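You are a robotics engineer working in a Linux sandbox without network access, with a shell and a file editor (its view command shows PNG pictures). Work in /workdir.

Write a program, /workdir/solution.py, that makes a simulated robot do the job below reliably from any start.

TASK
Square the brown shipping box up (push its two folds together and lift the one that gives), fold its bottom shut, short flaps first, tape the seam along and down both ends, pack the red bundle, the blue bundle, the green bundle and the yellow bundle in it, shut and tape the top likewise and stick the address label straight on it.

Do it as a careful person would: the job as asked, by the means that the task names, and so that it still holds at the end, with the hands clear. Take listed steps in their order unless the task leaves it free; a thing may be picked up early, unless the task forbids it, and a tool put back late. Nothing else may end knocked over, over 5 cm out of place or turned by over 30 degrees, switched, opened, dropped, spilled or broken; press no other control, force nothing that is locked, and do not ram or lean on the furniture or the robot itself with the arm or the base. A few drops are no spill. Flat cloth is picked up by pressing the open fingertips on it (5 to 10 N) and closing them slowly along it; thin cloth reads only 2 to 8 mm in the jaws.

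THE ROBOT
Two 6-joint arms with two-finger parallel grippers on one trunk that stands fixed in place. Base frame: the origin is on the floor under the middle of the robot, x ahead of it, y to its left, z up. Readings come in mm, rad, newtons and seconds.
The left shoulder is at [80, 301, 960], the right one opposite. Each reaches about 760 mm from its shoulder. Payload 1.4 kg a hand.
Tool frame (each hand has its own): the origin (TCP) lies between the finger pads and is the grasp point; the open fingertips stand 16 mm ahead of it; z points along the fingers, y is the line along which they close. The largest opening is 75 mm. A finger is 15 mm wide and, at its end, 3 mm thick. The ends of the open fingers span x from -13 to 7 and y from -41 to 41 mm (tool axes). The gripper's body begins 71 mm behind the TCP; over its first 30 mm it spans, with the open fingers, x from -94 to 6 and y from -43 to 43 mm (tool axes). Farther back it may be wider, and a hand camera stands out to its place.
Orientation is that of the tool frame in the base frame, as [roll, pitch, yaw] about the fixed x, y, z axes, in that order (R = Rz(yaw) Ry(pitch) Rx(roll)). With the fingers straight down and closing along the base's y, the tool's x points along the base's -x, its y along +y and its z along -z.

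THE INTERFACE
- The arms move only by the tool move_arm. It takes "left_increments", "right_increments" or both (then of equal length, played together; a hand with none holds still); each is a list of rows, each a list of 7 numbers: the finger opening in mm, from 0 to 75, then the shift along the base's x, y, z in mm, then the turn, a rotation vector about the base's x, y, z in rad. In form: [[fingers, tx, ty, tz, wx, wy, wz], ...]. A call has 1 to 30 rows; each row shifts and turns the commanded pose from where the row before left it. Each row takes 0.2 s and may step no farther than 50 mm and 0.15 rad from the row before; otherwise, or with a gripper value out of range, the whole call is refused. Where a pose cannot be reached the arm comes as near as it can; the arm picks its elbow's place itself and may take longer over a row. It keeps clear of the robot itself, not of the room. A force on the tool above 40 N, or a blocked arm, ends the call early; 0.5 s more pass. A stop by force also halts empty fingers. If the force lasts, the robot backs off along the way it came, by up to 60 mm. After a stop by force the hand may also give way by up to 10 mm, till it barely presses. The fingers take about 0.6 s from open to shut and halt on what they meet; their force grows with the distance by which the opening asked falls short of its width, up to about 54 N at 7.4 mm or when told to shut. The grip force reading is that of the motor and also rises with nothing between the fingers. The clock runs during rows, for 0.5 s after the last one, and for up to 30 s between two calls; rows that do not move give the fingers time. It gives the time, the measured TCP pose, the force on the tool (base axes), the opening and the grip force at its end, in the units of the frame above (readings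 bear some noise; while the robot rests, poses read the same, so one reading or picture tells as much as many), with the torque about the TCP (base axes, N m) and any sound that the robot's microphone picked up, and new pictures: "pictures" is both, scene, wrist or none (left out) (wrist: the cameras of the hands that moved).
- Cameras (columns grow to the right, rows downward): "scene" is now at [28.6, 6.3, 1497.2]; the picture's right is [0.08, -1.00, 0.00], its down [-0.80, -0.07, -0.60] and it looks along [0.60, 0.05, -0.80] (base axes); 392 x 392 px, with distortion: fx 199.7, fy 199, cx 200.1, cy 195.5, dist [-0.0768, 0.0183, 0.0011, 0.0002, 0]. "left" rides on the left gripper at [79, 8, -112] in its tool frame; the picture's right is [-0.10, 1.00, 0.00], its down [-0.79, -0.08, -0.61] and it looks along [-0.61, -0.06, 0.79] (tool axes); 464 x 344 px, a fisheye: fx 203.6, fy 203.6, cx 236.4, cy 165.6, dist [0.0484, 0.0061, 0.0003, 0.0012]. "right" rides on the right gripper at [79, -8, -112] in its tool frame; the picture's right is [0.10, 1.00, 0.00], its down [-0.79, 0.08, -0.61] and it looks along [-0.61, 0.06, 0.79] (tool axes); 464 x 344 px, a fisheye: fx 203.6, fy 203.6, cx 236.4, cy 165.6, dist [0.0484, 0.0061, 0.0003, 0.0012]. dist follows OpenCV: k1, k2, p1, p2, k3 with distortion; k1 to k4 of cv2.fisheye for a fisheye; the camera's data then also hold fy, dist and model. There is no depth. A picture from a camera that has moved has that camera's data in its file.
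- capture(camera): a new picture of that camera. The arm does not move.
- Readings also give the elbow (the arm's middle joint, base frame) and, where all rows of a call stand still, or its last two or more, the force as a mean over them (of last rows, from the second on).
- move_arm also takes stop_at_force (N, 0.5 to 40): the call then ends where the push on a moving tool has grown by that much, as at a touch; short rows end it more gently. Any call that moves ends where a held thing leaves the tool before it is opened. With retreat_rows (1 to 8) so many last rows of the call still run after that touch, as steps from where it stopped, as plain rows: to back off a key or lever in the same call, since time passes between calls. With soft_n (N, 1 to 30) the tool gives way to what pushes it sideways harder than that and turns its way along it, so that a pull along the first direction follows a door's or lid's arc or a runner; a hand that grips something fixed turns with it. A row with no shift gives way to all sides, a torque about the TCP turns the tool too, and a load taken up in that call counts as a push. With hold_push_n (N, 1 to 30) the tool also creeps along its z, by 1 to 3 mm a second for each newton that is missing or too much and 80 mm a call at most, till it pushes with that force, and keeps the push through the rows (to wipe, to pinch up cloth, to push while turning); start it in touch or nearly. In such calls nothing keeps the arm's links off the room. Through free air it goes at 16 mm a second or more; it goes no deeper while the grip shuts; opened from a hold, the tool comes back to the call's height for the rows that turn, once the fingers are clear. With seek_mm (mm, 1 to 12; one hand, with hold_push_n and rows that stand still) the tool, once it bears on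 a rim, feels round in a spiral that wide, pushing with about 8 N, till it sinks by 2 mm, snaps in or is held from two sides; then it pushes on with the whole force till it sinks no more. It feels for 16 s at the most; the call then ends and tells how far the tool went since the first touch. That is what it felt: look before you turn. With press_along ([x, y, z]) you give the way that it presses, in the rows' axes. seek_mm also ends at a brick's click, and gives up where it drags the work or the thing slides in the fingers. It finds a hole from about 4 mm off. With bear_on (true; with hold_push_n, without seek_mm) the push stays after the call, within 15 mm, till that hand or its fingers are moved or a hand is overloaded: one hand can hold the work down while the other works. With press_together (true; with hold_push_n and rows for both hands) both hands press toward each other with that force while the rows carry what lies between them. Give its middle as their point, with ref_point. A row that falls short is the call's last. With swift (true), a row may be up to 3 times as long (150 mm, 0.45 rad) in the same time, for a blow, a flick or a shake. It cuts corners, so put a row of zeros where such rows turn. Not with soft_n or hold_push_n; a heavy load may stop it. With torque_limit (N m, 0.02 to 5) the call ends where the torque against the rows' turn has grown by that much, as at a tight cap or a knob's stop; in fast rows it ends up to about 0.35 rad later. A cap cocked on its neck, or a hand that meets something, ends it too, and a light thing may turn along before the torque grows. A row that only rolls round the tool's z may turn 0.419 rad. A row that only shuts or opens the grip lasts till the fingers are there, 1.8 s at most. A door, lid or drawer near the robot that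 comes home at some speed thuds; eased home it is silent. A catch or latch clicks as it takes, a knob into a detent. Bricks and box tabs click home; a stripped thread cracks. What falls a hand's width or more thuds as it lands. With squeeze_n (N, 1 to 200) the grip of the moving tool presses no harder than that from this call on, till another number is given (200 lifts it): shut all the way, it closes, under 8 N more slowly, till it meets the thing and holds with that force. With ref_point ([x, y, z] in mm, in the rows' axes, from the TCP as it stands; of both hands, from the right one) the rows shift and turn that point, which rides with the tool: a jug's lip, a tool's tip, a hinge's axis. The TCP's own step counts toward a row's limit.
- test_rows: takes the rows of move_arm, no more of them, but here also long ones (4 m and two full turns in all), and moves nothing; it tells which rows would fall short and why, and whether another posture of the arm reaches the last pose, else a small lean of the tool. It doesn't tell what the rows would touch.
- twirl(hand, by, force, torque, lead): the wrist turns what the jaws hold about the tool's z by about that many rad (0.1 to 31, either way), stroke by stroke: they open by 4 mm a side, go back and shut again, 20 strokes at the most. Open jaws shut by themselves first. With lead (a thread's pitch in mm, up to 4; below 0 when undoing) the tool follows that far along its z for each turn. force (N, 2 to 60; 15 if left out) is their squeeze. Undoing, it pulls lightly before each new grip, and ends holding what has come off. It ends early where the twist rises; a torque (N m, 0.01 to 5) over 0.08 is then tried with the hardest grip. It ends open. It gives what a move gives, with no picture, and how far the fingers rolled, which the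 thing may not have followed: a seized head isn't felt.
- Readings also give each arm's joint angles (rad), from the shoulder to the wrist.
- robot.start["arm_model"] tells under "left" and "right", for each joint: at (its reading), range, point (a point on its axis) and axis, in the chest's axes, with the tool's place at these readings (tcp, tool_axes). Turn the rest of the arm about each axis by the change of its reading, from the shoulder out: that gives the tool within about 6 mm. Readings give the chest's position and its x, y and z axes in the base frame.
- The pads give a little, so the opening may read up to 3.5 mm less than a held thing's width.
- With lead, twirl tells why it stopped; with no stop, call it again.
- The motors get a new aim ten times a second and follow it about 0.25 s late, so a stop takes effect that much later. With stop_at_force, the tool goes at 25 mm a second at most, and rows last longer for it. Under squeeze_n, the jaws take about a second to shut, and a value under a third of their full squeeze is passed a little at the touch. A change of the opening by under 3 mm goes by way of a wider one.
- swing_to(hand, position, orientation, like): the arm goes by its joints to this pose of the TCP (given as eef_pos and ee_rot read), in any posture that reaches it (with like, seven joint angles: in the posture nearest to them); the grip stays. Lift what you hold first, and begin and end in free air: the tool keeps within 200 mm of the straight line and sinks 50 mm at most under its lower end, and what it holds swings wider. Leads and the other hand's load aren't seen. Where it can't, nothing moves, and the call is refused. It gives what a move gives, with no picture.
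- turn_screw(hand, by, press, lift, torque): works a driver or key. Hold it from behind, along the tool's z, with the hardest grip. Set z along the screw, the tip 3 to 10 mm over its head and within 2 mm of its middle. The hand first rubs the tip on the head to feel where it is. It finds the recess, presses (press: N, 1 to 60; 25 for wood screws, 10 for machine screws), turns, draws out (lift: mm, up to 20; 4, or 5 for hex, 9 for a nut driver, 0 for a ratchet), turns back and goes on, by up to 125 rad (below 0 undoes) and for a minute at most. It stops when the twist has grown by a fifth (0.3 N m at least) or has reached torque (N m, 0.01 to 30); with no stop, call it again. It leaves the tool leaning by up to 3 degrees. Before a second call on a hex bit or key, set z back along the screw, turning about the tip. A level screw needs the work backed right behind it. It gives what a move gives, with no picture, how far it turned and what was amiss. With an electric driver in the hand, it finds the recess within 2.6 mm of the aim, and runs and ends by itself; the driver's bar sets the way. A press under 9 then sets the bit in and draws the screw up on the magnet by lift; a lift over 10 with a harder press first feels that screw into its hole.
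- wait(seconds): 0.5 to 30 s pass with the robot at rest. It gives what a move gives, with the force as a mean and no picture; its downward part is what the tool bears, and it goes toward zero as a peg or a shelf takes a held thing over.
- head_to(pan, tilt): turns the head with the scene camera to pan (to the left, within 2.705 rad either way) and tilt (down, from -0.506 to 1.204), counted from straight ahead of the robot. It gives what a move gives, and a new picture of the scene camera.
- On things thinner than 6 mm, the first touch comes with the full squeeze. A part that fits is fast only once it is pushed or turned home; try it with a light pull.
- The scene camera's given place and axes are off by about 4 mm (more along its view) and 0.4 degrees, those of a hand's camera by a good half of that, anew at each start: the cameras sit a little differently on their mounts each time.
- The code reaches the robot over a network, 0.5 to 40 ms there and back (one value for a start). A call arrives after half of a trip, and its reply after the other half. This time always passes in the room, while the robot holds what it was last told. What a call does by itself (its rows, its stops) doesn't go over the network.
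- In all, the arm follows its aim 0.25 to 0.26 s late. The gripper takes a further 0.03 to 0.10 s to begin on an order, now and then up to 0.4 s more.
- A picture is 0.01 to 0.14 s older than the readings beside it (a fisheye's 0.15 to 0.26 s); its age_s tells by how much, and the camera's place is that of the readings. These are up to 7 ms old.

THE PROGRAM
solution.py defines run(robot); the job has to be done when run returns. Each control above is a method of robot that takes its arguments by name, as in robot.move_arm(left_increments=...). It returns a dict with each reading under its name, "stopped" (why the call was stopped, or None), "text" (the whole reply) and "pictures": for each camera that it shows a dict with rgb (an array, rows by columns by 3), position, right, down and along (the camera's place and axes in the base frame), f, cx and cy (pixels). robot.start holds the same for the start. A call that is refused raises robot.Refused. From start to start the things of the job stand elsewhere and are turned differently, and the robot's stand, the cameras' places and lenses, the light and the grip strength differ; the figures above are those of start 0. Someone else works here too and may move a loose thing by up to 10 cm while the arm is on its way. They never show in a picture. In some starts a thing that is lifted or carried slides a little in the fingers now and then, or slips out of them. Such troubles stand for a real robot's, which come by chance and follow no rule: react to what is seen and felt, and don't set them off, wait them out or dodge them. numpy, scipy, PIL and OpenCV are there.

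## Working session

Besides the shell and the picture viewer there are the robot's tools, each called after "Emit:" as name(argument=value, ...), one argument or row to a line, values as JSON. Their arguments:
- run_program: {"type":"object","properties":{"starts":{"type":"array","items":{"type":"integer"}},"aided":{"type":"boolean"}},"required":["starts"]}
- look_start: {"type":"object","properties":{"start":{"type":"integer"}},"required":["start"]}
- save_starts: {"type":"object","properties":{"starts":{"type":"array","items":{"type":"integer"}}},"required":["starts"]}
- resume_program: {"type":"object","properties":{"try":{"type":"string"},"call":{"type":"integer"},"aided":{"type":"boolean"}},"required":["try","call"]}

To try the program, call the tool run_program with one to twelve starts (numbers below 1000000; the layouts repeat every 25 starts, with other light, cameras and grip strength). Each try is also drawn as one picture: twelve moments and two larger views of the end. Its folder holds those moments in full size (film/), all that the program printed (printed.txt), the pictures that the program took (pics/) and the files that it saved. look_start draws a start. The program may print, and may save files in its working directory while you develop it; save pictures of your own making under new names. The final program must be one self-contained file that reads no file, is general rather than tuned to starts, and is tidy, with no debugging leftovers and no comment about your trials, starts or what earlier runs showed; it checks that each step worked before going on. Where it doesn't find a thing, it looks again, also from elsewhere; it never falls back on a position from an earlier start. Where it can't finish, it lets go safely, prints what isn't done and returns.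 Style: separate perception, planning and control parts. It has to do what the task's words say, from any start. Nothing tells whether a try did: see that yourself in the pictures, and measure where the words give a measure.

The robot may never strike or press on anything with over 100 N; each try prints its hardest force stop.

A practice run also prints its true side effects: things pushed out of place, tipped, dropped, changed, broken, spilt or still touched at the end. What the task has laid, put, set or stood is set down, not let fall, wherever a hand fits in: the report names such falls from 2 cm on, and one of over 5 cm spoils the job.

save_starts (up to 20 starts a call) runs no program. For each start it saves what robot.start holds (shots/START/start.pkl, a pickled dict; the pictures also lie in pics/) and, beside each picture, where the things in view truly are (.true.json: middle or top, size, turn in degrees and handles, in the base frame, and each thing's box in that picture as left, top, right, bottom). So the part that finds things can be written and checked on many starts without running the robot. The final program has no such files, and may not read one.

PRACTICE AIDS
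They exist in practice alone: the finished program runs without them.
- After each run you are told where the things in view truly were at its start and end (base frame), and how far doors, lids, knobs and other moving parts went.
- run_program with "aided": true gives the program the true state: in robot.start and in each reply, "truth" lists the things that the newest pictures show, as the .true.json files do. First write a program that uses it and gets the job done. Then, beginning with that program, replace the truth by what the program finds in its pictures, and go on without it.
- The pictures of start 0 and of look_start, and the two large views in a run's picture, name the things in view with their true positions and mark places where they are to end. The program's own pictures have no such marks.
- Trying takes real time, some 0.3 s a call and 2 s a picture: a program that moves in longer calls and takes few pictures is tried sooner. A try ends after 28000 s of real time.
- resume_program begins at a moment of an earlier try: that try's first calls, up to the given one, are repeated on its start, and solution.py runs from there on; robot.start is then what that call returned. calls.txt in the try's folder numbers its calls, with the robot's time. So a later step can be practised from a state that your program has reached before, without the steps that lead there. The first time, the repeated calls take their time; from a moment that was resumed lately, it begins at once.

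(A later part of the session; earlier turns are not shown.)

```bash
cd /workdir && ls && wc -l src/*.py
```

```text
bak
dev.py
dry.py
ed.py
exp
fake.py
fake_eyes.py
jerr.py
mk.py
old
out.sh
outs.sh
pics
runs
shots
show.py
solution.py
src
start0
tmp
trace.py
zoom.py
   182 src/a_geom.py
   180 src/b_things.py
   122 src/c0_view.py
   145 src/c1_match.py
    97 src/c2_calib.py
    73 src/c3_eyes.py
   150 src/d_planning.py
   160 src/e0_handling.py
    92 src/e1_box.py
   103 src/e2_top.py
   218 src/f_control.py
   164 src/g0_handling.py
   350 src/g1_job.py
  2036 total
```

```bash
cd /workdir && cat src/a_geom.py src/b_things.py
```

```text
"""Square up a shipping box, shut and tape its bottom, pack four bundles, shut and tape its top, label it."""
import math
from contextlib import suppress
from functools import cached_property, lru_cache
from itertools import product

import cv2
import numpy as np
from scipy.optimize import least_squares
from scipy.spatial.distance import cdist
from scipy.spatial.transform import Rotation

# ============================================================================
# Geometry
# ============================================================================
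EX, EY, EZ = np.eye(3)
rad = math.radians
deg = math.degrees


def vec(*a):
    return np.array(a, float)


def unit(v):
    v = np.asarray(v, float)
    return v / np.linalg.norm(v)


def rot(v):
    return cv2.Rodrigues(np.array(v, float))[0]


def rotvec(R):
    return Rotation.from_matrix(R).as_rotvec()


def rx(a):
    return rot(EX * rad(a))


def ry(a):
    return rot(EY * rad(a))


def rz(a):
    return rot(EZ * rad(a))


def bearing(v):
    """Which way a vector points over the floor, in degrees."""
    return deg(math.atan2(v[1], v[0]))


def pose(p=(0, 0, 0), R=None):
    T = np.eye(4)
    T[:3, 3] = p
    if R is not None:
        T[:3, :3] = R
    return T


def inv(T):
    return pose(-T[:3, :3].T @ T[:3, 3], T[:3, :3].T)


def apply(T, p):
    """Points of the frame T (or of each of several frames) in the outer frame."""
    origin = T[:3, 3] if T.ndim == 2 else T[:, None, :3, 3]
    return np.asarray(p, float) @ np.swapaxes(T[..., :3, :3], -1, -2) + origin


def nudged(T, x, y, yaw):
    """T, slid over the table and turned on the spot."""
    return pose(T[:3, 3] + (x, y, 0), rz(yaw) @ T[:3, :3])


def shifted(T, d):
    return pose(T[:3, 3] + d, T[:3, :3])


def placed(point, R, local):
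    """The pose with axes R that puts its own point `local` at `point`."""
    return pose(np.asarray(point, float) - R @ np.asarray(local, float), R)


def aim(z, x):
    """Tool axes with the fingers along z and the camera side toward x."""
    z = unit(z)
    y = unit(np.cross(z, x))
    return np.column_stack([np.cross(y, z), y, z])


def blend(A, B, s):
    w = rotvec(B[:3, :3] @ A[:3, :3].T)
    return pose(A[:3, 3] + s * (B[:3, 3] - A[:3, 3]), rot(w * s) @ A[:3, :3])


def between(A, B, count):
    return [blend(A, B, s) for s in np.linspace(0, 1, count)]


def gap(A, B):
    """Distance (mm) and angle (rad) between two poses."""
    return (float(np.linalg.norm(A[:3, 3] - B[:3, 3])),
            float(np.linalg.norm(rotvec(B[:3, :3] @ A[:3, :3].T))))


def wrap(a, period=360.0):
    return (a + period / 2) % period - period / 2


def lattice(xs, ys, zs):
    return np.stack(np.meshgrid(xs, ys, zs, indexing="ij"), -1).reshape(-1, 3).astype(float)


class Chain:
    """Kinematics of one arm, from the robot's own description. Takes single values or stacks of them."""
    USED = [0, 1, 3, 4, 5, 6]

    def __init__(self, model, chest):
        at, points, axes = (np.array(model[k])[self.USED] for k in ("at", "point", "axis"))
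        self.lo, self.hi = np.array(model["range"])[self.USED].T
        self.lo[2] = 0.34  # the robot won't stretch its elbow any farther
        self.sense = np.sign(axes[0, 2])
        self.base = vec(*points[0, :2], points[1, 2]) + chest
        self.shoulder = np.linalg.norm(points[1, :2] - points[0, :2])
        self.upper, self.fore = np.linalg.norm(points[2:4] - points[1:3], axis=1)
        self.crank = at[1] + at[2] - math.acos((points[3, 2] - points[2, 2]) / self.fore)
        wrist = points[4] + axes[4] * (axes[4] @ (points[3] - points[4]))
        self.knuckle = np.linalg.norm(wrist - points[3])
        self.tcp = np.array(model["tool_axes"]) @ (model["tcp"] - wrist) * (1, 0, 1)

    def forward(self, q):
        """Tool pose, and a point on and the direction of each joint axis."""
        q = np.moveaxis(np.asarray(q, float), -1, 0)[..., None]
        out = np.cos(q[0]) * EX + self.sense * np.sin(q[0]) * EY
        side = np.cos(q[0]) * EY - self.sense * np.sin(q[0]) * EX

        def leaning(angle):
            return np.sin(angle) * out + np.cos(angle) * EZ

        pitch = q[1] + q[2] + q[3]
        ahead, under = leaning(pitch), leaning(pitch + np.pi / 2)
        z = np.sin(q[4]) * ahead + self.sense * np.cos(q[4]) * side
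        across = np.sin(q[4]) * side - self.sense * np.cos(q[4]) * ahead
        c, s = np.cos(q[5]), self.sense * np.sin(q[5])
        R = np.stack([c * under + s * across, c * across - s * under, z], -1)
        links = [0 * out, self.shoulder * out, self.upper * leaning(q[1]),
                 self.fore * leaning(q[1] + q[2] - self.crank), self.knuckle * ahead, 0 * out]
        points = self.base + np.cumsum(np.stack(links, -2), -2)
        T = np.zeros(R.shape[:-2] + (4, 4))
        T[..., :3, :3], T[..., :3, 3], T[..., 3, 3] = R, points[..., 5, :] + R @ self.tcp, 1
        axes = [self.sense * EZ + 0 * out, side, side, side, self.sense * under, self.sense * z]
        return T, points, np.stack(axes, -2)

    def inverse(self, T):
        """Joint angles, elbow up, for a tool pose. They lie out of range if it can't be reached."""
        x, z = T[..., :3, 0], T[..., :3, 2]
        wrist = T[..., :3, 3] - T[..., :3, :3] @ self.tcp - self.base
        turn = np.arctan2(wrist[..., 1], wrist[..., 0])

        def in_plane(v):
            c, s = np.cos(turn), np.sin(turn)
            return v[..., 2] + 1j * (c * v[..., 0] + s * v[..., 1]), c * v[..., 1] - s * v[..., 0]

        (z_in, z_side), (x_in, x_side) = in_plane(z), in_plane(x)
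        pitch = np.angle(-z_in) + np.pi
        span = in_plane(wrist)[0] - 1j * self.shoulder - self.knuckle * np.exp(1j * pitch)
        c = (np.abs(span) ** 2 - self.upper ** 2 - self.fore ** 2) / (2 * self.upper * self.fore)
        bend = np.arccos(np.clip(c, -1, 1)) - np.sqrt(2 * np.maximum(c - 1, 0))
        lean = np.angle(span / (self.upper + self.fore * np.exp(1j * bend)))
        swivel = np.arccos(np.clip(self.sense * z_side, -1, 1))
        roll = np.arctan2(self.sense * x_side, np.sin(swivel) * (x_in * np.exp(-1j * pitch)).imag)
        elbow = bend + self.crank
        return np.stack([self.sense * turn, lean, elbow, pitch - lean - elbow, swivel, roll], -1)

    def slack(self, q):
        """How far (rad) the joints stay inside their ranges."""
        return np.minimum(q - self.lo, self.hi - q).min(-1)


# ============================================================================
# Shapes of the things (mm)
# ============================================================================
TABLE = 740.0
BUNDLES = ("red", "blue", "green", "yellow")
NAMES = {"box": "box", "gun": "tape gun", "feeder": "label feeder", **{c: c + " bundle" for c in BUNDLES}}
HANDS = ("left", "right")
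OPEN, SHUT = 75.0, 0.0              # of the jaws
EASE = np.zeros(3)                  # no push
DOWN = aim(-EZ, -EX)                # tool axes with the fingers straight down
TIP = vec(0, 0, 16)                 # between the fingertips, in the tool frame
NAIL = vec(6, 0, 16)                # the fingertips' edge on the camera side
ROLLER = vec(235, -30, 0)           # in the tape gun's frame: origin in the handle, x toward the head


class Block:
    """A cuboid part of a thing."""
    UNIT = lattice((-1, 1), (-1, 1), (-1, 1))

    def __init__(self, place, size, colour=None):
        self.place = pose(place) if len(place) == 3 else place
        self.half, self.colour = np.asarray(size, float) / 2, colour

    def at(self, frame):
        return type(self)(frame @ self.place, 2 * self.half, self.colour)

    def corners(self):
        return apply(self.place, self.UNIT * self.half)

    def filling(self, spacing=18):
        points = apply(self.place, lattice(*(np.linspace(-h, h, 2 + int(2 * h / spacing)) for h in self.half)))
        return np.vstack([self.corners(), points[self.distance(points) < 0.1]])

    def excess(self, local):
        return np.abs(local) - self.half

    def distance(self, points):
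        d = self.excess(apply(inv(self.place), points))
        return np.sqrt((np.maximum(d, 0) ** 2).sum(-1)) + np.minimum(d.max(-1), 0)


class Drum(Block):
    """A round part, with its axis along z."""
    UNIT = np.array([(math.cos(a), math.sin(a), z) for a in np.arange(20) * np.pi / 10 for z in (-1, 1)])

    def excess(self, local):
        return np.stack([np.hypot(local[..., 0], local[..., 1]), np.abs(local[..., 2])], -1) - self.half[1:]


def bundle_parts(colour):
    return [Block((0, 0, 0), (135, 45, 34)),
            Block((-9, 0, 17), (117, 43, 0), "white"), Drum((45, 0, 17), (44, 44, 0), "white"),
            Block((0, 0, 0), (38, 45, 34), colour), Block((-57, 0, 17), (7, 40, 0), colour)]


LABEL = Block((0, 0, 0), (114, 76, 0), "white")
LEAFLET = Block(pose(R=ry(29)) @ pose((0, 0, 151.5)), (0, 422, 303))
PARTS = {
    "table": [Block((360, 0, -25), (720, 1300, 50))],
    "leaflet": [LEAFLET],
    "feeder": [Block((27, 0, -38), (118, 120, 74), "dark"), LABEL],
    "gun": [Block((135, -20, -27), (230, 25, 4)), Block((225, -15, 0), (25, 40, 54)), Drum(ROLLER, (24, 24, 54)),
            Drum((129, 27, 0), (110, 110, 48), "orange"), Drum((129, 27, 25), (76, 76, 2), "blue"),
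            Block((0, 0, 0), (122, 22, 32), "blue")],
    **{colour: bundle_parts(colour) for colour in BUNDLES},
}
BODY = [Block((40, 0, 760), (250, 870, 200)), Drum((-45, 0, 1200), (70, 70, 700))]


class Carton:
    """The box, in the frame of its foot on the table. Its middle has x along the seam, z toward the upper flaps."""
    LENGTH, WIDTH, HEIGHT, FLAP, CARD = 248.0, 178.0, 102.0, 86.0, 4.0
    OPEN, AJAR, SHUT = (0, 0, 0, 0), (88, 88, 53, 53), (90, 90, 90, 90)   # flaps at +x, -x, +y, -y
    HINGES = [pose(R=rz(turn)) @ pose((out, 0, up))
              for turn, out, up in ((0, 122, 47), (180, 122, 47), (90, 87, 51), (-90, 87, 51))]
    LYING = ry(-90) @ rz(-90)       # on a long wall, with the z end toward the robot
    FLAT = 2.0                      # the angle between the walls at a fold, before squaring

    def __init__(self, foot, stance=np.eye(3), shear=90.0, upper=OPEN, lower=OPEN):
        self.foot, self.stance, self.shear, self.upper, self.lower = foot, stance, shear, upper, lower
        panels = [p.at(pose(R=stance)) for p in self.panels()]
        height = -min(p.corners()[:, 2].min() for p in panels)
        self.parts = [p.at(pose(EZ * height)) for p in panels]
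        self.middle = pose(EZ * height, stance)
        self.lid = self.middle @ pose(EZ * (self.HEIGHT + self.CARD) / 2)      # the middle of the shut upper face
        self.yaw = bearing(foot[:3, 0])

    def changed(self, **changes):
        fields = {k: getattr(self, k) for k in ("foot", "stance", "shear", "upper", "lower")}
        return Carton(**{**fields, **changes})

    def panels(self):
        lean = rz(self.shear - 90)
        for k, hinge in enumerate(self.HINGES):
            out = hinge[:3, 0]
            inside = pose(120 * out, lean @ hinge[:3, :3]) if k < 2 else pose(lean @ out * 85, hinge[:3, :3])
            wall, span = inside @ pose(EX * self.CARD / 2), (174 if k < 2 else 244)
            yield Block(wall, (self.CARD, span, 2 * hinge[2, 3]), "brown")
            for end, angle in ((np.eye(3), self.upper[k]), (rx(180), self.lower[k])):
                flap = wall @ pose(R=end) @ pose(EZ * hinge[2, 3], ry(-angle)) @ pose(EZ * self.FLAP / 2)
                yield Block(flap, (self.CARD, span - 8, self.FLAP), "brown")

    def raised(self, shear):
        """The lying box at another shear, with the wall that it lies on where it is."""
        slide = 85 * (math.cos(rad(self.shear)) - math.cos(rad(shear)))
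        return self.changed(foot=self.foot @ pose(EY * slide), shear=shear)

    def settled(self):
        """The same box; if it stands on an end, described from the end that is up."""
        if abs(self.stance[2, 2]) < 0.9:
            return self
        foot = self.foot @ pose(R=rz(wrap(bearing(self.stance[:, 0]) + 45, 180) - 45))
        ends = (self.shear, self.upper, self.lower) if self.stance[2, 2] > 0 else (180 - self.shear, self.lower, self.upper)
        return Carton(foot, np.eye(3), *ends)

    def flap(self, k, angle):
        """The frame of upper flap k when folded in by angle: z from its hinge to its rim, x outward."""
        return self.middle @ self.HINGES[k] @ pose(R=ry(-angle))


FLAT_BOX = Carton(pose(), Carton.LYING, Carton.FLAT)


class Scene:
    """Where the things were last seen or put."""

    def __init__(self):
        self.places = {"table": pose((200, 0, TABLE + 85))}     # till it is seen: the table with all that is on it
        self.box, self.packed = None, {}                        # packed things lie in the frame of the box's foot

    def knows(self, name):
        return self.box is not None if name == "box" else name in self.places or name in self.packed

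    def frame(self, name):
        if name in self.packed:
            return self.box.foot @ self.packed[name]
        return self.box.foot if name == "box" else self.places[name]

    def parts(self, name):
        return (self.box or FLAT_BOX).parts if name == "box" else PARTS[name]

    def put(self, name, place):
        if name == "box":
            self.box = (self.box or FLAT_BOX).changed(foot=place)
        else:
            self.places[name] = place

    def only(self, *names):
        return [p.at(self.frame(name)) for name in names if self.knows(name) for p in self.parts(name)]

    def blocks(self, *without):
        return self.only(*(name for name in (*self.places, "box") if name not in without))


@lru_cache(64)
def hand_outline(width):
    """Points on the fingers, the gripper's body and the camera, in the tool frame."""
    parts = []
    for s in np.linspace(0, 1, 8):
        across = vec(width / 2, width / 2 + 3 + 27 * s)
        parts.append(lattice(np.linspace(-13 - 77 * s, 6, 2 + int(6 * s)), np.r_[across, -across], [16 - 71 * s]))
    parts.append(lattice(np.linspace(-94, 6, 7), np.linspace(-45, 45, 6), [-71, -101]))
    turn = np.linspace(0, 2 * np.pi, 10, endpoint=False)
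    parts += [np.c_[34 * np.cos(turn) - 44, 34 * np.sin(turn), np.full(10, z)] for z in (-118, -135)]
    parts.append(lattice([73, 97], [-14, 0, 14], [-103, -127]))
    parts.append(lattice(np.arange(10, 70, 12), [-5, 5], [-118]))
    return np.vstack(parts)


LIMB_RADII = np.r_[np.full(6, 45.0), np.full(6, 38.0), 42, 42, 36]


def limb_outline(points, axes, sense):
    """Middles of balls that fill the upper arm (the first six), the forearm and the wrist."""
    s = np.linspace(0, 1, 6, endpoint=False)[:, None]
    shoulder, elbow, knuckle, wrist = (points[..., k:k + 1, :] for k in (1, 2, 3, 4))
    motor = wrist - 45 * sense * axes[..., 4:5, :]
    return np.concatenate([shoulder + s * (elbow - shoulder), elbow + s * (knuckle - elbow), knuckle, wrist, motor], -2)
```

```bash
cd /workdir && cat src/d_planning.py src/e0_handling.py
```

```text
# ============================================================================
# Planning: reach, clearance and routes
# ============================================================================
class Trouble(Exception):
    """A step can't be done or didn't work."""


class NoRoom(Trouble):
    """No plan was found; nothing has moved."""


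ROOMY = 25.0                        # more clearance than this is of no further use, mm
MM_PER_RAD = 160.0                  # makes a joint's slack comparable to a clearance


def clearance(points, radii, blocks):
    """The least distance between balls (last axis) and blocks."""
    least = np.full(points.shape[:-2], 3 * ROOMY)
    low, high = points.reshape(-1, 3).min(0) - 100, points.reshape(-1, 3).max(0) + 100
    for block in blocks:
        corners = block.corners()
        if (corners.max(0) > low).all() and (corners.min(0) < high).all():
            least = np.minimum(least, (block.distance(points) - radii).min(-1))
    return least


def arm_clearance(arm, track, blocks, width=None, held=None):
    """How far the arm stays from the blocks, the robot's body and itself, at each posture of the track."""
    points, radii = arm.outline(track, width, held)
    hand = points[:, len(LIMB_RADII):]
    upper_arm = np.array([cdist(h, p[:6]).min() for h, p in zip(hand, points)]) - LIMB_RADII[0]
    return np.minimum(upper_arm, clearance(points[:, 3:], radii[3:], blocks + BODY))


def arms_apart(arm, track, other, other_track):
    (a, ra), (b, rb) = arm.outline(track), other.outline(other_track)
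    b = np.broadcast_to(b, (len(a),) + b.shape[1:])
    return np.array([(cdist(p, q) - ra[:, None] - rb).min() for p, q in zip(a, b)]) - 10


class Sweep:
    """Tool poses that an arm has to reach without touching the blocks."""

    def __init__(self, arm, poses, width, blocks=(), held=(), allow=0.0, gain=1.0):
        self.arm, self.width, self.blocks, self.held = arm, width, list(blocks), held
        self.allow, self.gain = allow, gain     # for blocks that have to be approached closely
        self.track = arm.solve(np.array(poses), rough=True)

    def reach(self):
        return MM_PER_RAD * self.arm.chain.slack(self.track).min()

    def room(self):
        return self.gain * (self.allow + arm_clearance(self.arm, self.track, self.blocks, self.width, self.held).min())


def best_few(options, count, least=3.0):
    """Of options (plan, cost, sweeps), those with the most reach and room to spare for their cost: (merit, plan)."""
    reached = [(min(ROOMY, *(s.reach() for s in sweeps)), cost, plan, sweeps) for plan, cost, sweeps in options]
    best, bar = [], -np.inf
    for spare, cost, plan, sweeps in sorted(reached, key=lambda r: r[1] - r[0]):
        for sweep in sweeps:
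            if spare >= least and spare - cost > bar:
                spare = min(spare, sweep.room())
        if spare >= least and spare - cost > bar:
            best = sorted(best + [(spare - cost, plan)], key=lambda b: -b[0])[:count]
            bar = best[-1][0] if len(best) == count else bar
    return best


def choose(options, what):
    for _, plan in best_few(options, 1):
        return plan
    raise NoRoom(f"there is no room or reach to {what}")


def joint_track(arm, postures):
    """Straight through postures in joint space, in steps that fit a row."""
    track = [postures[0]]
    for a, b in zip(postures, postures[1:]):
        way = arm.pose_at(np.linspace(a, b, 9))
        far, turn = 8 * np.max([gap(A, B) for A, B in zip(way, way[1:])], axis=0)
        track += list(np.linspace(a, b, 1 + max(1, math.ceil(max(far / 44, turn / 0.13))))[1:])
    return np.array(track)


def detours(arm, start, end):
    """Lists of via postures, the shortest first."""
    A, B = arm.pose_at(start), arm.pose_at(end)
    yield []
    for back, up in ((40, 0), (0, 50), (50, 50), (90, 20), (30, 110), (80, 130), (30, 200)):
        a, b = (arm.nearest(shifted(T, EZ * up - back * T[:3, 2])) for T in (A, B))
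        yield from ([a], [b], [a, b])
    random = np.random.default_rng(0)
    for spread in np.linspace(0.15, 0.9, 250):
        a, b = (arm.nearest(shifted(T, (EZ * random.random() - T[:3, 2] * random.random()) * 90)) for T in (A, B))
        s = random.uniform(0.2, 0.8)
        middle = (1 - s) * a + s * b + spread * (random.normal(size=6) * 0.7 + (0, -0.5, -0.2, 0, 0, 0))
        yield [a, np.clip(middle, arm.chain.lo + 0.1, arm.chain.hi - 0.1), b]


def easing(arm, track, room):
    """By how much a track beats the clearance that it should gain on leaving its ends."""
    way = np.r_[0, np.cumsum(np.linalg.norm(np.diff(arm.pose_at(track)[:, :3, 3], axis=0), axis=1))]
    wanted = np.minimum(ROOMY, np.minimum(min(room[0], 15) + 0.12 * way, min(room[-1], 15) + 0.12 * (way[-1] - way)))
    return (room - wanted).min() + 3


def route(arm, start, end, blocks, other=None, other_posture=None):
    """A joint track that keeps clear of the blocks and the other arm, or None."""
    for vias in detours(arm, start, end):
        track = joint_track(arm, [start, *vias, end])
        for probe in (track, resampled(track, 3 * len(track))):
            if easing(arm, probe, arm_clearance(arm, probe, blocks)) < 0:
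                break
        else:
            if other is None or easing(arm, track, arms_apart(arm, track, other, other_posture[None])) >= 0:
                return track
    return None


def resampled(track, count):
    s = np.linspace(0, len(track) - 1, count)
    return np.column_stack([np.interp(s, np.arange(len(track)), joint) for joint in track.T])


def routes(arms, ends, blocks):
    """Stages ({arm: track}) that take the arms to their end postures: together if they can, else in turn."""
    left, right = (ends.get(arm, arm.aimed)[None] for arm in arms)
    if arms_apart(arms[0], left, arms[1], right)[0] < 0:
        raise NoRoom("the arms would meet")
    if len(ends) == 2:
        tracks = {arm: route(arm, arm.aimed, end, blocks) for arm, end in ends.items()}
        if all(t is not None for t in tracks.values()):
            count = max(len(t) for t in tracks.values())
            (a, ta), (b, tb) = ((arm, resampled(t, count)) for arm, t in tracks.items())
            apart = arms_apart(a, ta, b, tb)
            if apart.min() >= min(ROOMY, apart[0] - 3, apart[-1] - 3):
                return [{a: ta, b: tb}]
    for first, second in (arms, arms[::-1]):
        stages = []
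        for arm, other, posture in ((first, second, second.aimed), (second, first, ends.get(first, first.aimed))):
            if arm in ends:
                stages.append({arm: route(arm, arm.aimed, ends[arm], blocks, other, posture)})
                if stages[-1][arm] is None:
                    break
        else:
            return stages
    raise NoRoom("there is no free way for the " + " and the ".join(a.name for a in ends) + " arm")


# ============================================================================
# Planning: moving things about on the table
# ============================================================================
class Touch:
    """A hand on a thing: its pose in the thing's frame, its opening, and its way off in the thing's axes."""

    def __init__(self, arm, local, width, away=None):
        self.arm, self.local, self.width = arm, local, width
        self.away = 45 * EZ - 30 * local[:3, 2] if away is None else vec(*away)

    def at(self, frame, off=0.0):
        return frame @ shifted(self.local, off * self.away)

    def way_in(self, frame):
        return [self.at(frame, off) for off in (1, 0.6, 0.3, 0)]


class Plan:
    """The hands on a thing, and the frames through which they take it."""

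    def __init__(self, touches, way=(), result=None):
        self.touches, self.way, self.result = list(touches), list(way), result
        self.arms = [t.arm for t in self.touches]


def footprint(parts, margin=0.0):
    return np.vstack([type(p)(p.place, 2 * p.half + (0, 2 * margin, 0)).filling(30) for p in parts if p.half[2]])


class TablePlanner:
    """Chooses grasps, and places for the flat box, the bundles and the tape gun."""
    FIXED = ("leaflet", "feeder")
    TAPING_GRASP = pose((40, 0, -6), ry(-10) @ rz(180) @ DOWN)      # the only way round that reaches the box's ends

    def __init__(self, left, right, scene):
        self.left, self.right, self.scene = left, right, scene

    @property
    def station(self):
        """Where the box is worked on."""
        return vec(np.clip(self.scene.places["table"][0, 3] + 135, 435, 485), 25, TABLE)

    @staticmethod
    def parked(arm):
        """Out of the scene camera's view."""
        return pose((200, 560 * arm.side, 1000), rz(50 * arm.side) @ DOWN)

    def vantage_points(self):
        """Tool poses from which both hand cameras see the flat box and the instruction card, in varied postures."""
        target = self.scene.box.foot[:3, 3] + (90, 0, 20)

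        def looking(arm, x, y, z, roll):
            eye = vec(x, y * arm.side, z)
            return placed(eye, aim(target - eye, -EZ) @ rz(roll * arm.side) @ ry(18), (79, 0, -112))

        cameras = [(450, 400, 930, 0), (450, 280, 1000, 45), (250, 250, 1000, 90),
                   (250, 100, 1000, -90), (250, -50, 1000, 0), (250, 250, 1000, -90)]
        return [{self.left: looking(self.left, *cameras[a]), self.right: looking(self.right, *cameras[b])}
                for a, b in ((2, 5), (1, 3), (0, 4), (4, 0), (3, 1), (5, 2))]

    def way_out(self, arm):
        """A short straight way to more room."""
        T, things = arm.goal, self.scene.blocks()
        ways = [60 * unit(up * EZ - back * T[:3, 2] + aside * arm.side * EY)
                for up, back, aside in ((1, 0, 0), (1, 1, 0), (0, 1, 0), (1, 0, 2), (1, 1, 1))]
        options = [(shifted(T, way), 0, [Sweep(arm, [shifted(T, way / 2), shifted(T, way)], arm.grip, things, None)])
                   for way in ways]
        return best_few(options, 1, -np.inf)[0][1]

    def sweeps(self, arm, poses, width, *without, held=()):
        """The poses against the things, and against the table, which the hand may come closer to."""
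        return [Sweep(arm, poses, width, self.scene.only("table"), allow=1.0, gain=4.0),
                Sweep(arm, poses, width, self.scene.blocks("table", *without), held)]

    def room_at(self, points, places, blocks):
        """For each place of a thing, how far its points stay from the blocks and inside the table's edges."""
        points = apply(np.array(places), points)
        top = self.scene.only("table")[0]
        inside = -top.excess(apply(inv(top.place), points))[..., :2].max((1, 2))
        return np.minimum(inside + 5, clearance(points, 0, blocks))

    def in_the_way(self, name, zone):
        return clearance(apply(self.scene.frame(name), footprint(PARTS[name])), 0, zone) < 0

    def grasps(self, name, pitches=(15, 30, 42, 50)):
        """The best ways to take a bundle or the gun where it lies: (merit, touch)."""
        def option(arm, local, width, cost):
            touch = Touch(arm, local, width)
            return touch, cost, self.sweeps(arm, touch.way_in(self.scene.frame(name)), width, name)

        if name == "gun":
            options = [option(self.right, pose((u, 0, -4), ry(-pitch) @ DOWN), width, 0.05 * (pitch - u - width))
                       for pitch, u, width in product(pitches, (30, 10), (55, 42))]
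        else:
            options = [option(self.left, pose(R=rz(turn)) @ placed((u, 0, -8), ry(-pitch) @ DOWN, NAIL), width,
                              -0.1 * u - 0.5 * (width - 72))
                       for turn, pitch, u, width in product((0, 180), pitches, (0, -25, -45), (72, 60))]
        return best_few(options, 8)

    def taping_grasp(self):
        return Touch(self.right, self.TAPING_GRASP, 55)

    def take_gun(self):
        touch = self.taping_grasp()
        sweeps = self.sweeps(self.right, touch.way_in(self.scene.frame("gun")), touch.width, "gun")
        return choose([(Plan([touch]), 0, sweeps)], "take the tape gun")

    def free_places(self, name, zone, for_use=False):
        """Places outside the zone, each with a cost that is low if the thing can be taken there for its use."""
        arm, height = (self.right, 29) if name == "gun" else (self.left, 17)
        radii, turns = ((range(230, 561, 30), (-100, -85, -70, -35, 0, 35, 70, 85, 100)) if name == "gun" else
                        (range(270, 511, 30), (-30, 0, 30, 150, 180, 210)))
        places = [pose((*arm.chain.base[:2], TABLE + height), rz(way)) @ pose(EX * radius, rz(turn))
                  for radius in radii for way in np.arange(-70, 70, 1600 / radius) for turn in turns]
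        things = self.scene.blocks(name, "table")
        room = np.minimum(self.room_at(footprint(PARTS[name]), places, things) - 8,
                          self.room_at(footprint(PARTS[name]), places, zone))
        if name == "gun":
            ways = np.array([self.taping_grasp().way_in(place) for place in places])
            spare = MM_PER_RAD * arm.chain.slack(arm.solve(ways, rough=True)).min(1)
            spare = np.minimum(spare, clearance(apply(ways[:, -1], hand_outline(55)), 0, things))
        else:
            spare = clearance(apply(np.array(places), footprint(PARTS[name], 18)), 0, things)
        costs = 12 * ramp(spare, 22, 8) + 20 * (spare < 8) + 6 * ramp(room, 20, 6)
        return [(place, cost) for place, cost, free in zip(places, costs, room > 6) if free and not (for_use and cost > 20)]

    def setting_down(self, name, touch, place):
        return self.sweeps(touch.arm, touch.way_in(place), min(touch.width, 62), name)

    def move(self, name, places, grasps=None):
        """Take a thing to one of the places (with their costs)."""
        now = grasps[0][1].arm.goal if grasps else self.scene.frame(name)
        places = sorted(((place, cost + 0.01 * gap(now, place)[0]) for place, cost in places), key=lambda p: p[1])
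        return choose(((Plan([touch], [place]), cost - merit, self.setting_down(name, touch, place))
                       for merit, touch in grasps or self.grasps(name) for place, cost in places[:250]),
                      f"move the {NAMES[name]}")

    def rake(self, name, zone):
        """Press on a bundle that can't be grasped where it lies, and draw it nearer and into line with the arm."""
        arm, now = self.left, self.scene.frame(name)
        things, out = self.scene.blocks(name, "table"), bearing(now[:3, 3] - arm.chain.base)
        ends = [nudged(now, *(rz(out + way) @ EX * -far)[:2], turn)
                for way, far, turn in product(range(-90, 91, 15), (40, 80, 120, 170), (-50, -25, 0, 25, 50))]
        ways = [between(now, end, 5) for end in ends]
        rooms = [self.room_at(footprint(PARTS[name]), way, things) for way in ways]
        options = []
        for way, room in zip(ways, rooms):
            if room[1:].min() > min(room[0] - 1, 8):
                reach = way[-1][:3, 3] - arm.chain.base
                askew = abs(wrap(bearing(way[-1][:3, 0]) - bearing(reach), 180))
                beside = self.room_at(footprint(PARTS[name], 18), way[-1:], things + zone)[0]
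                cost = 0.15 * max(0, math.hypot(*reach[:2]) + 2 * askew - 570) + 12 * ramp(beside, 15, -15)
                for pitch, u in product((30, 45, 55), (-35, 0, 35)):
                    touch = Touch(arm, placed((u, 0, 17), now[:3, :3].T @ rz(out) @ ry(-pitch) @ DOWN, NAIL), 24)
                    poses = [touch.at(now, 1), *(touch.at(frame) for frame in way)]
                    options.append((Plan([touch], way[1:]), cost + abs(u) / 12 + 0.02 * gap(now, way[-1])[0],
                                    self.sweeps(arm, poses, touch.width, name)))
        return choose(options, f"draw the {NAMES[name]} nearer")
```

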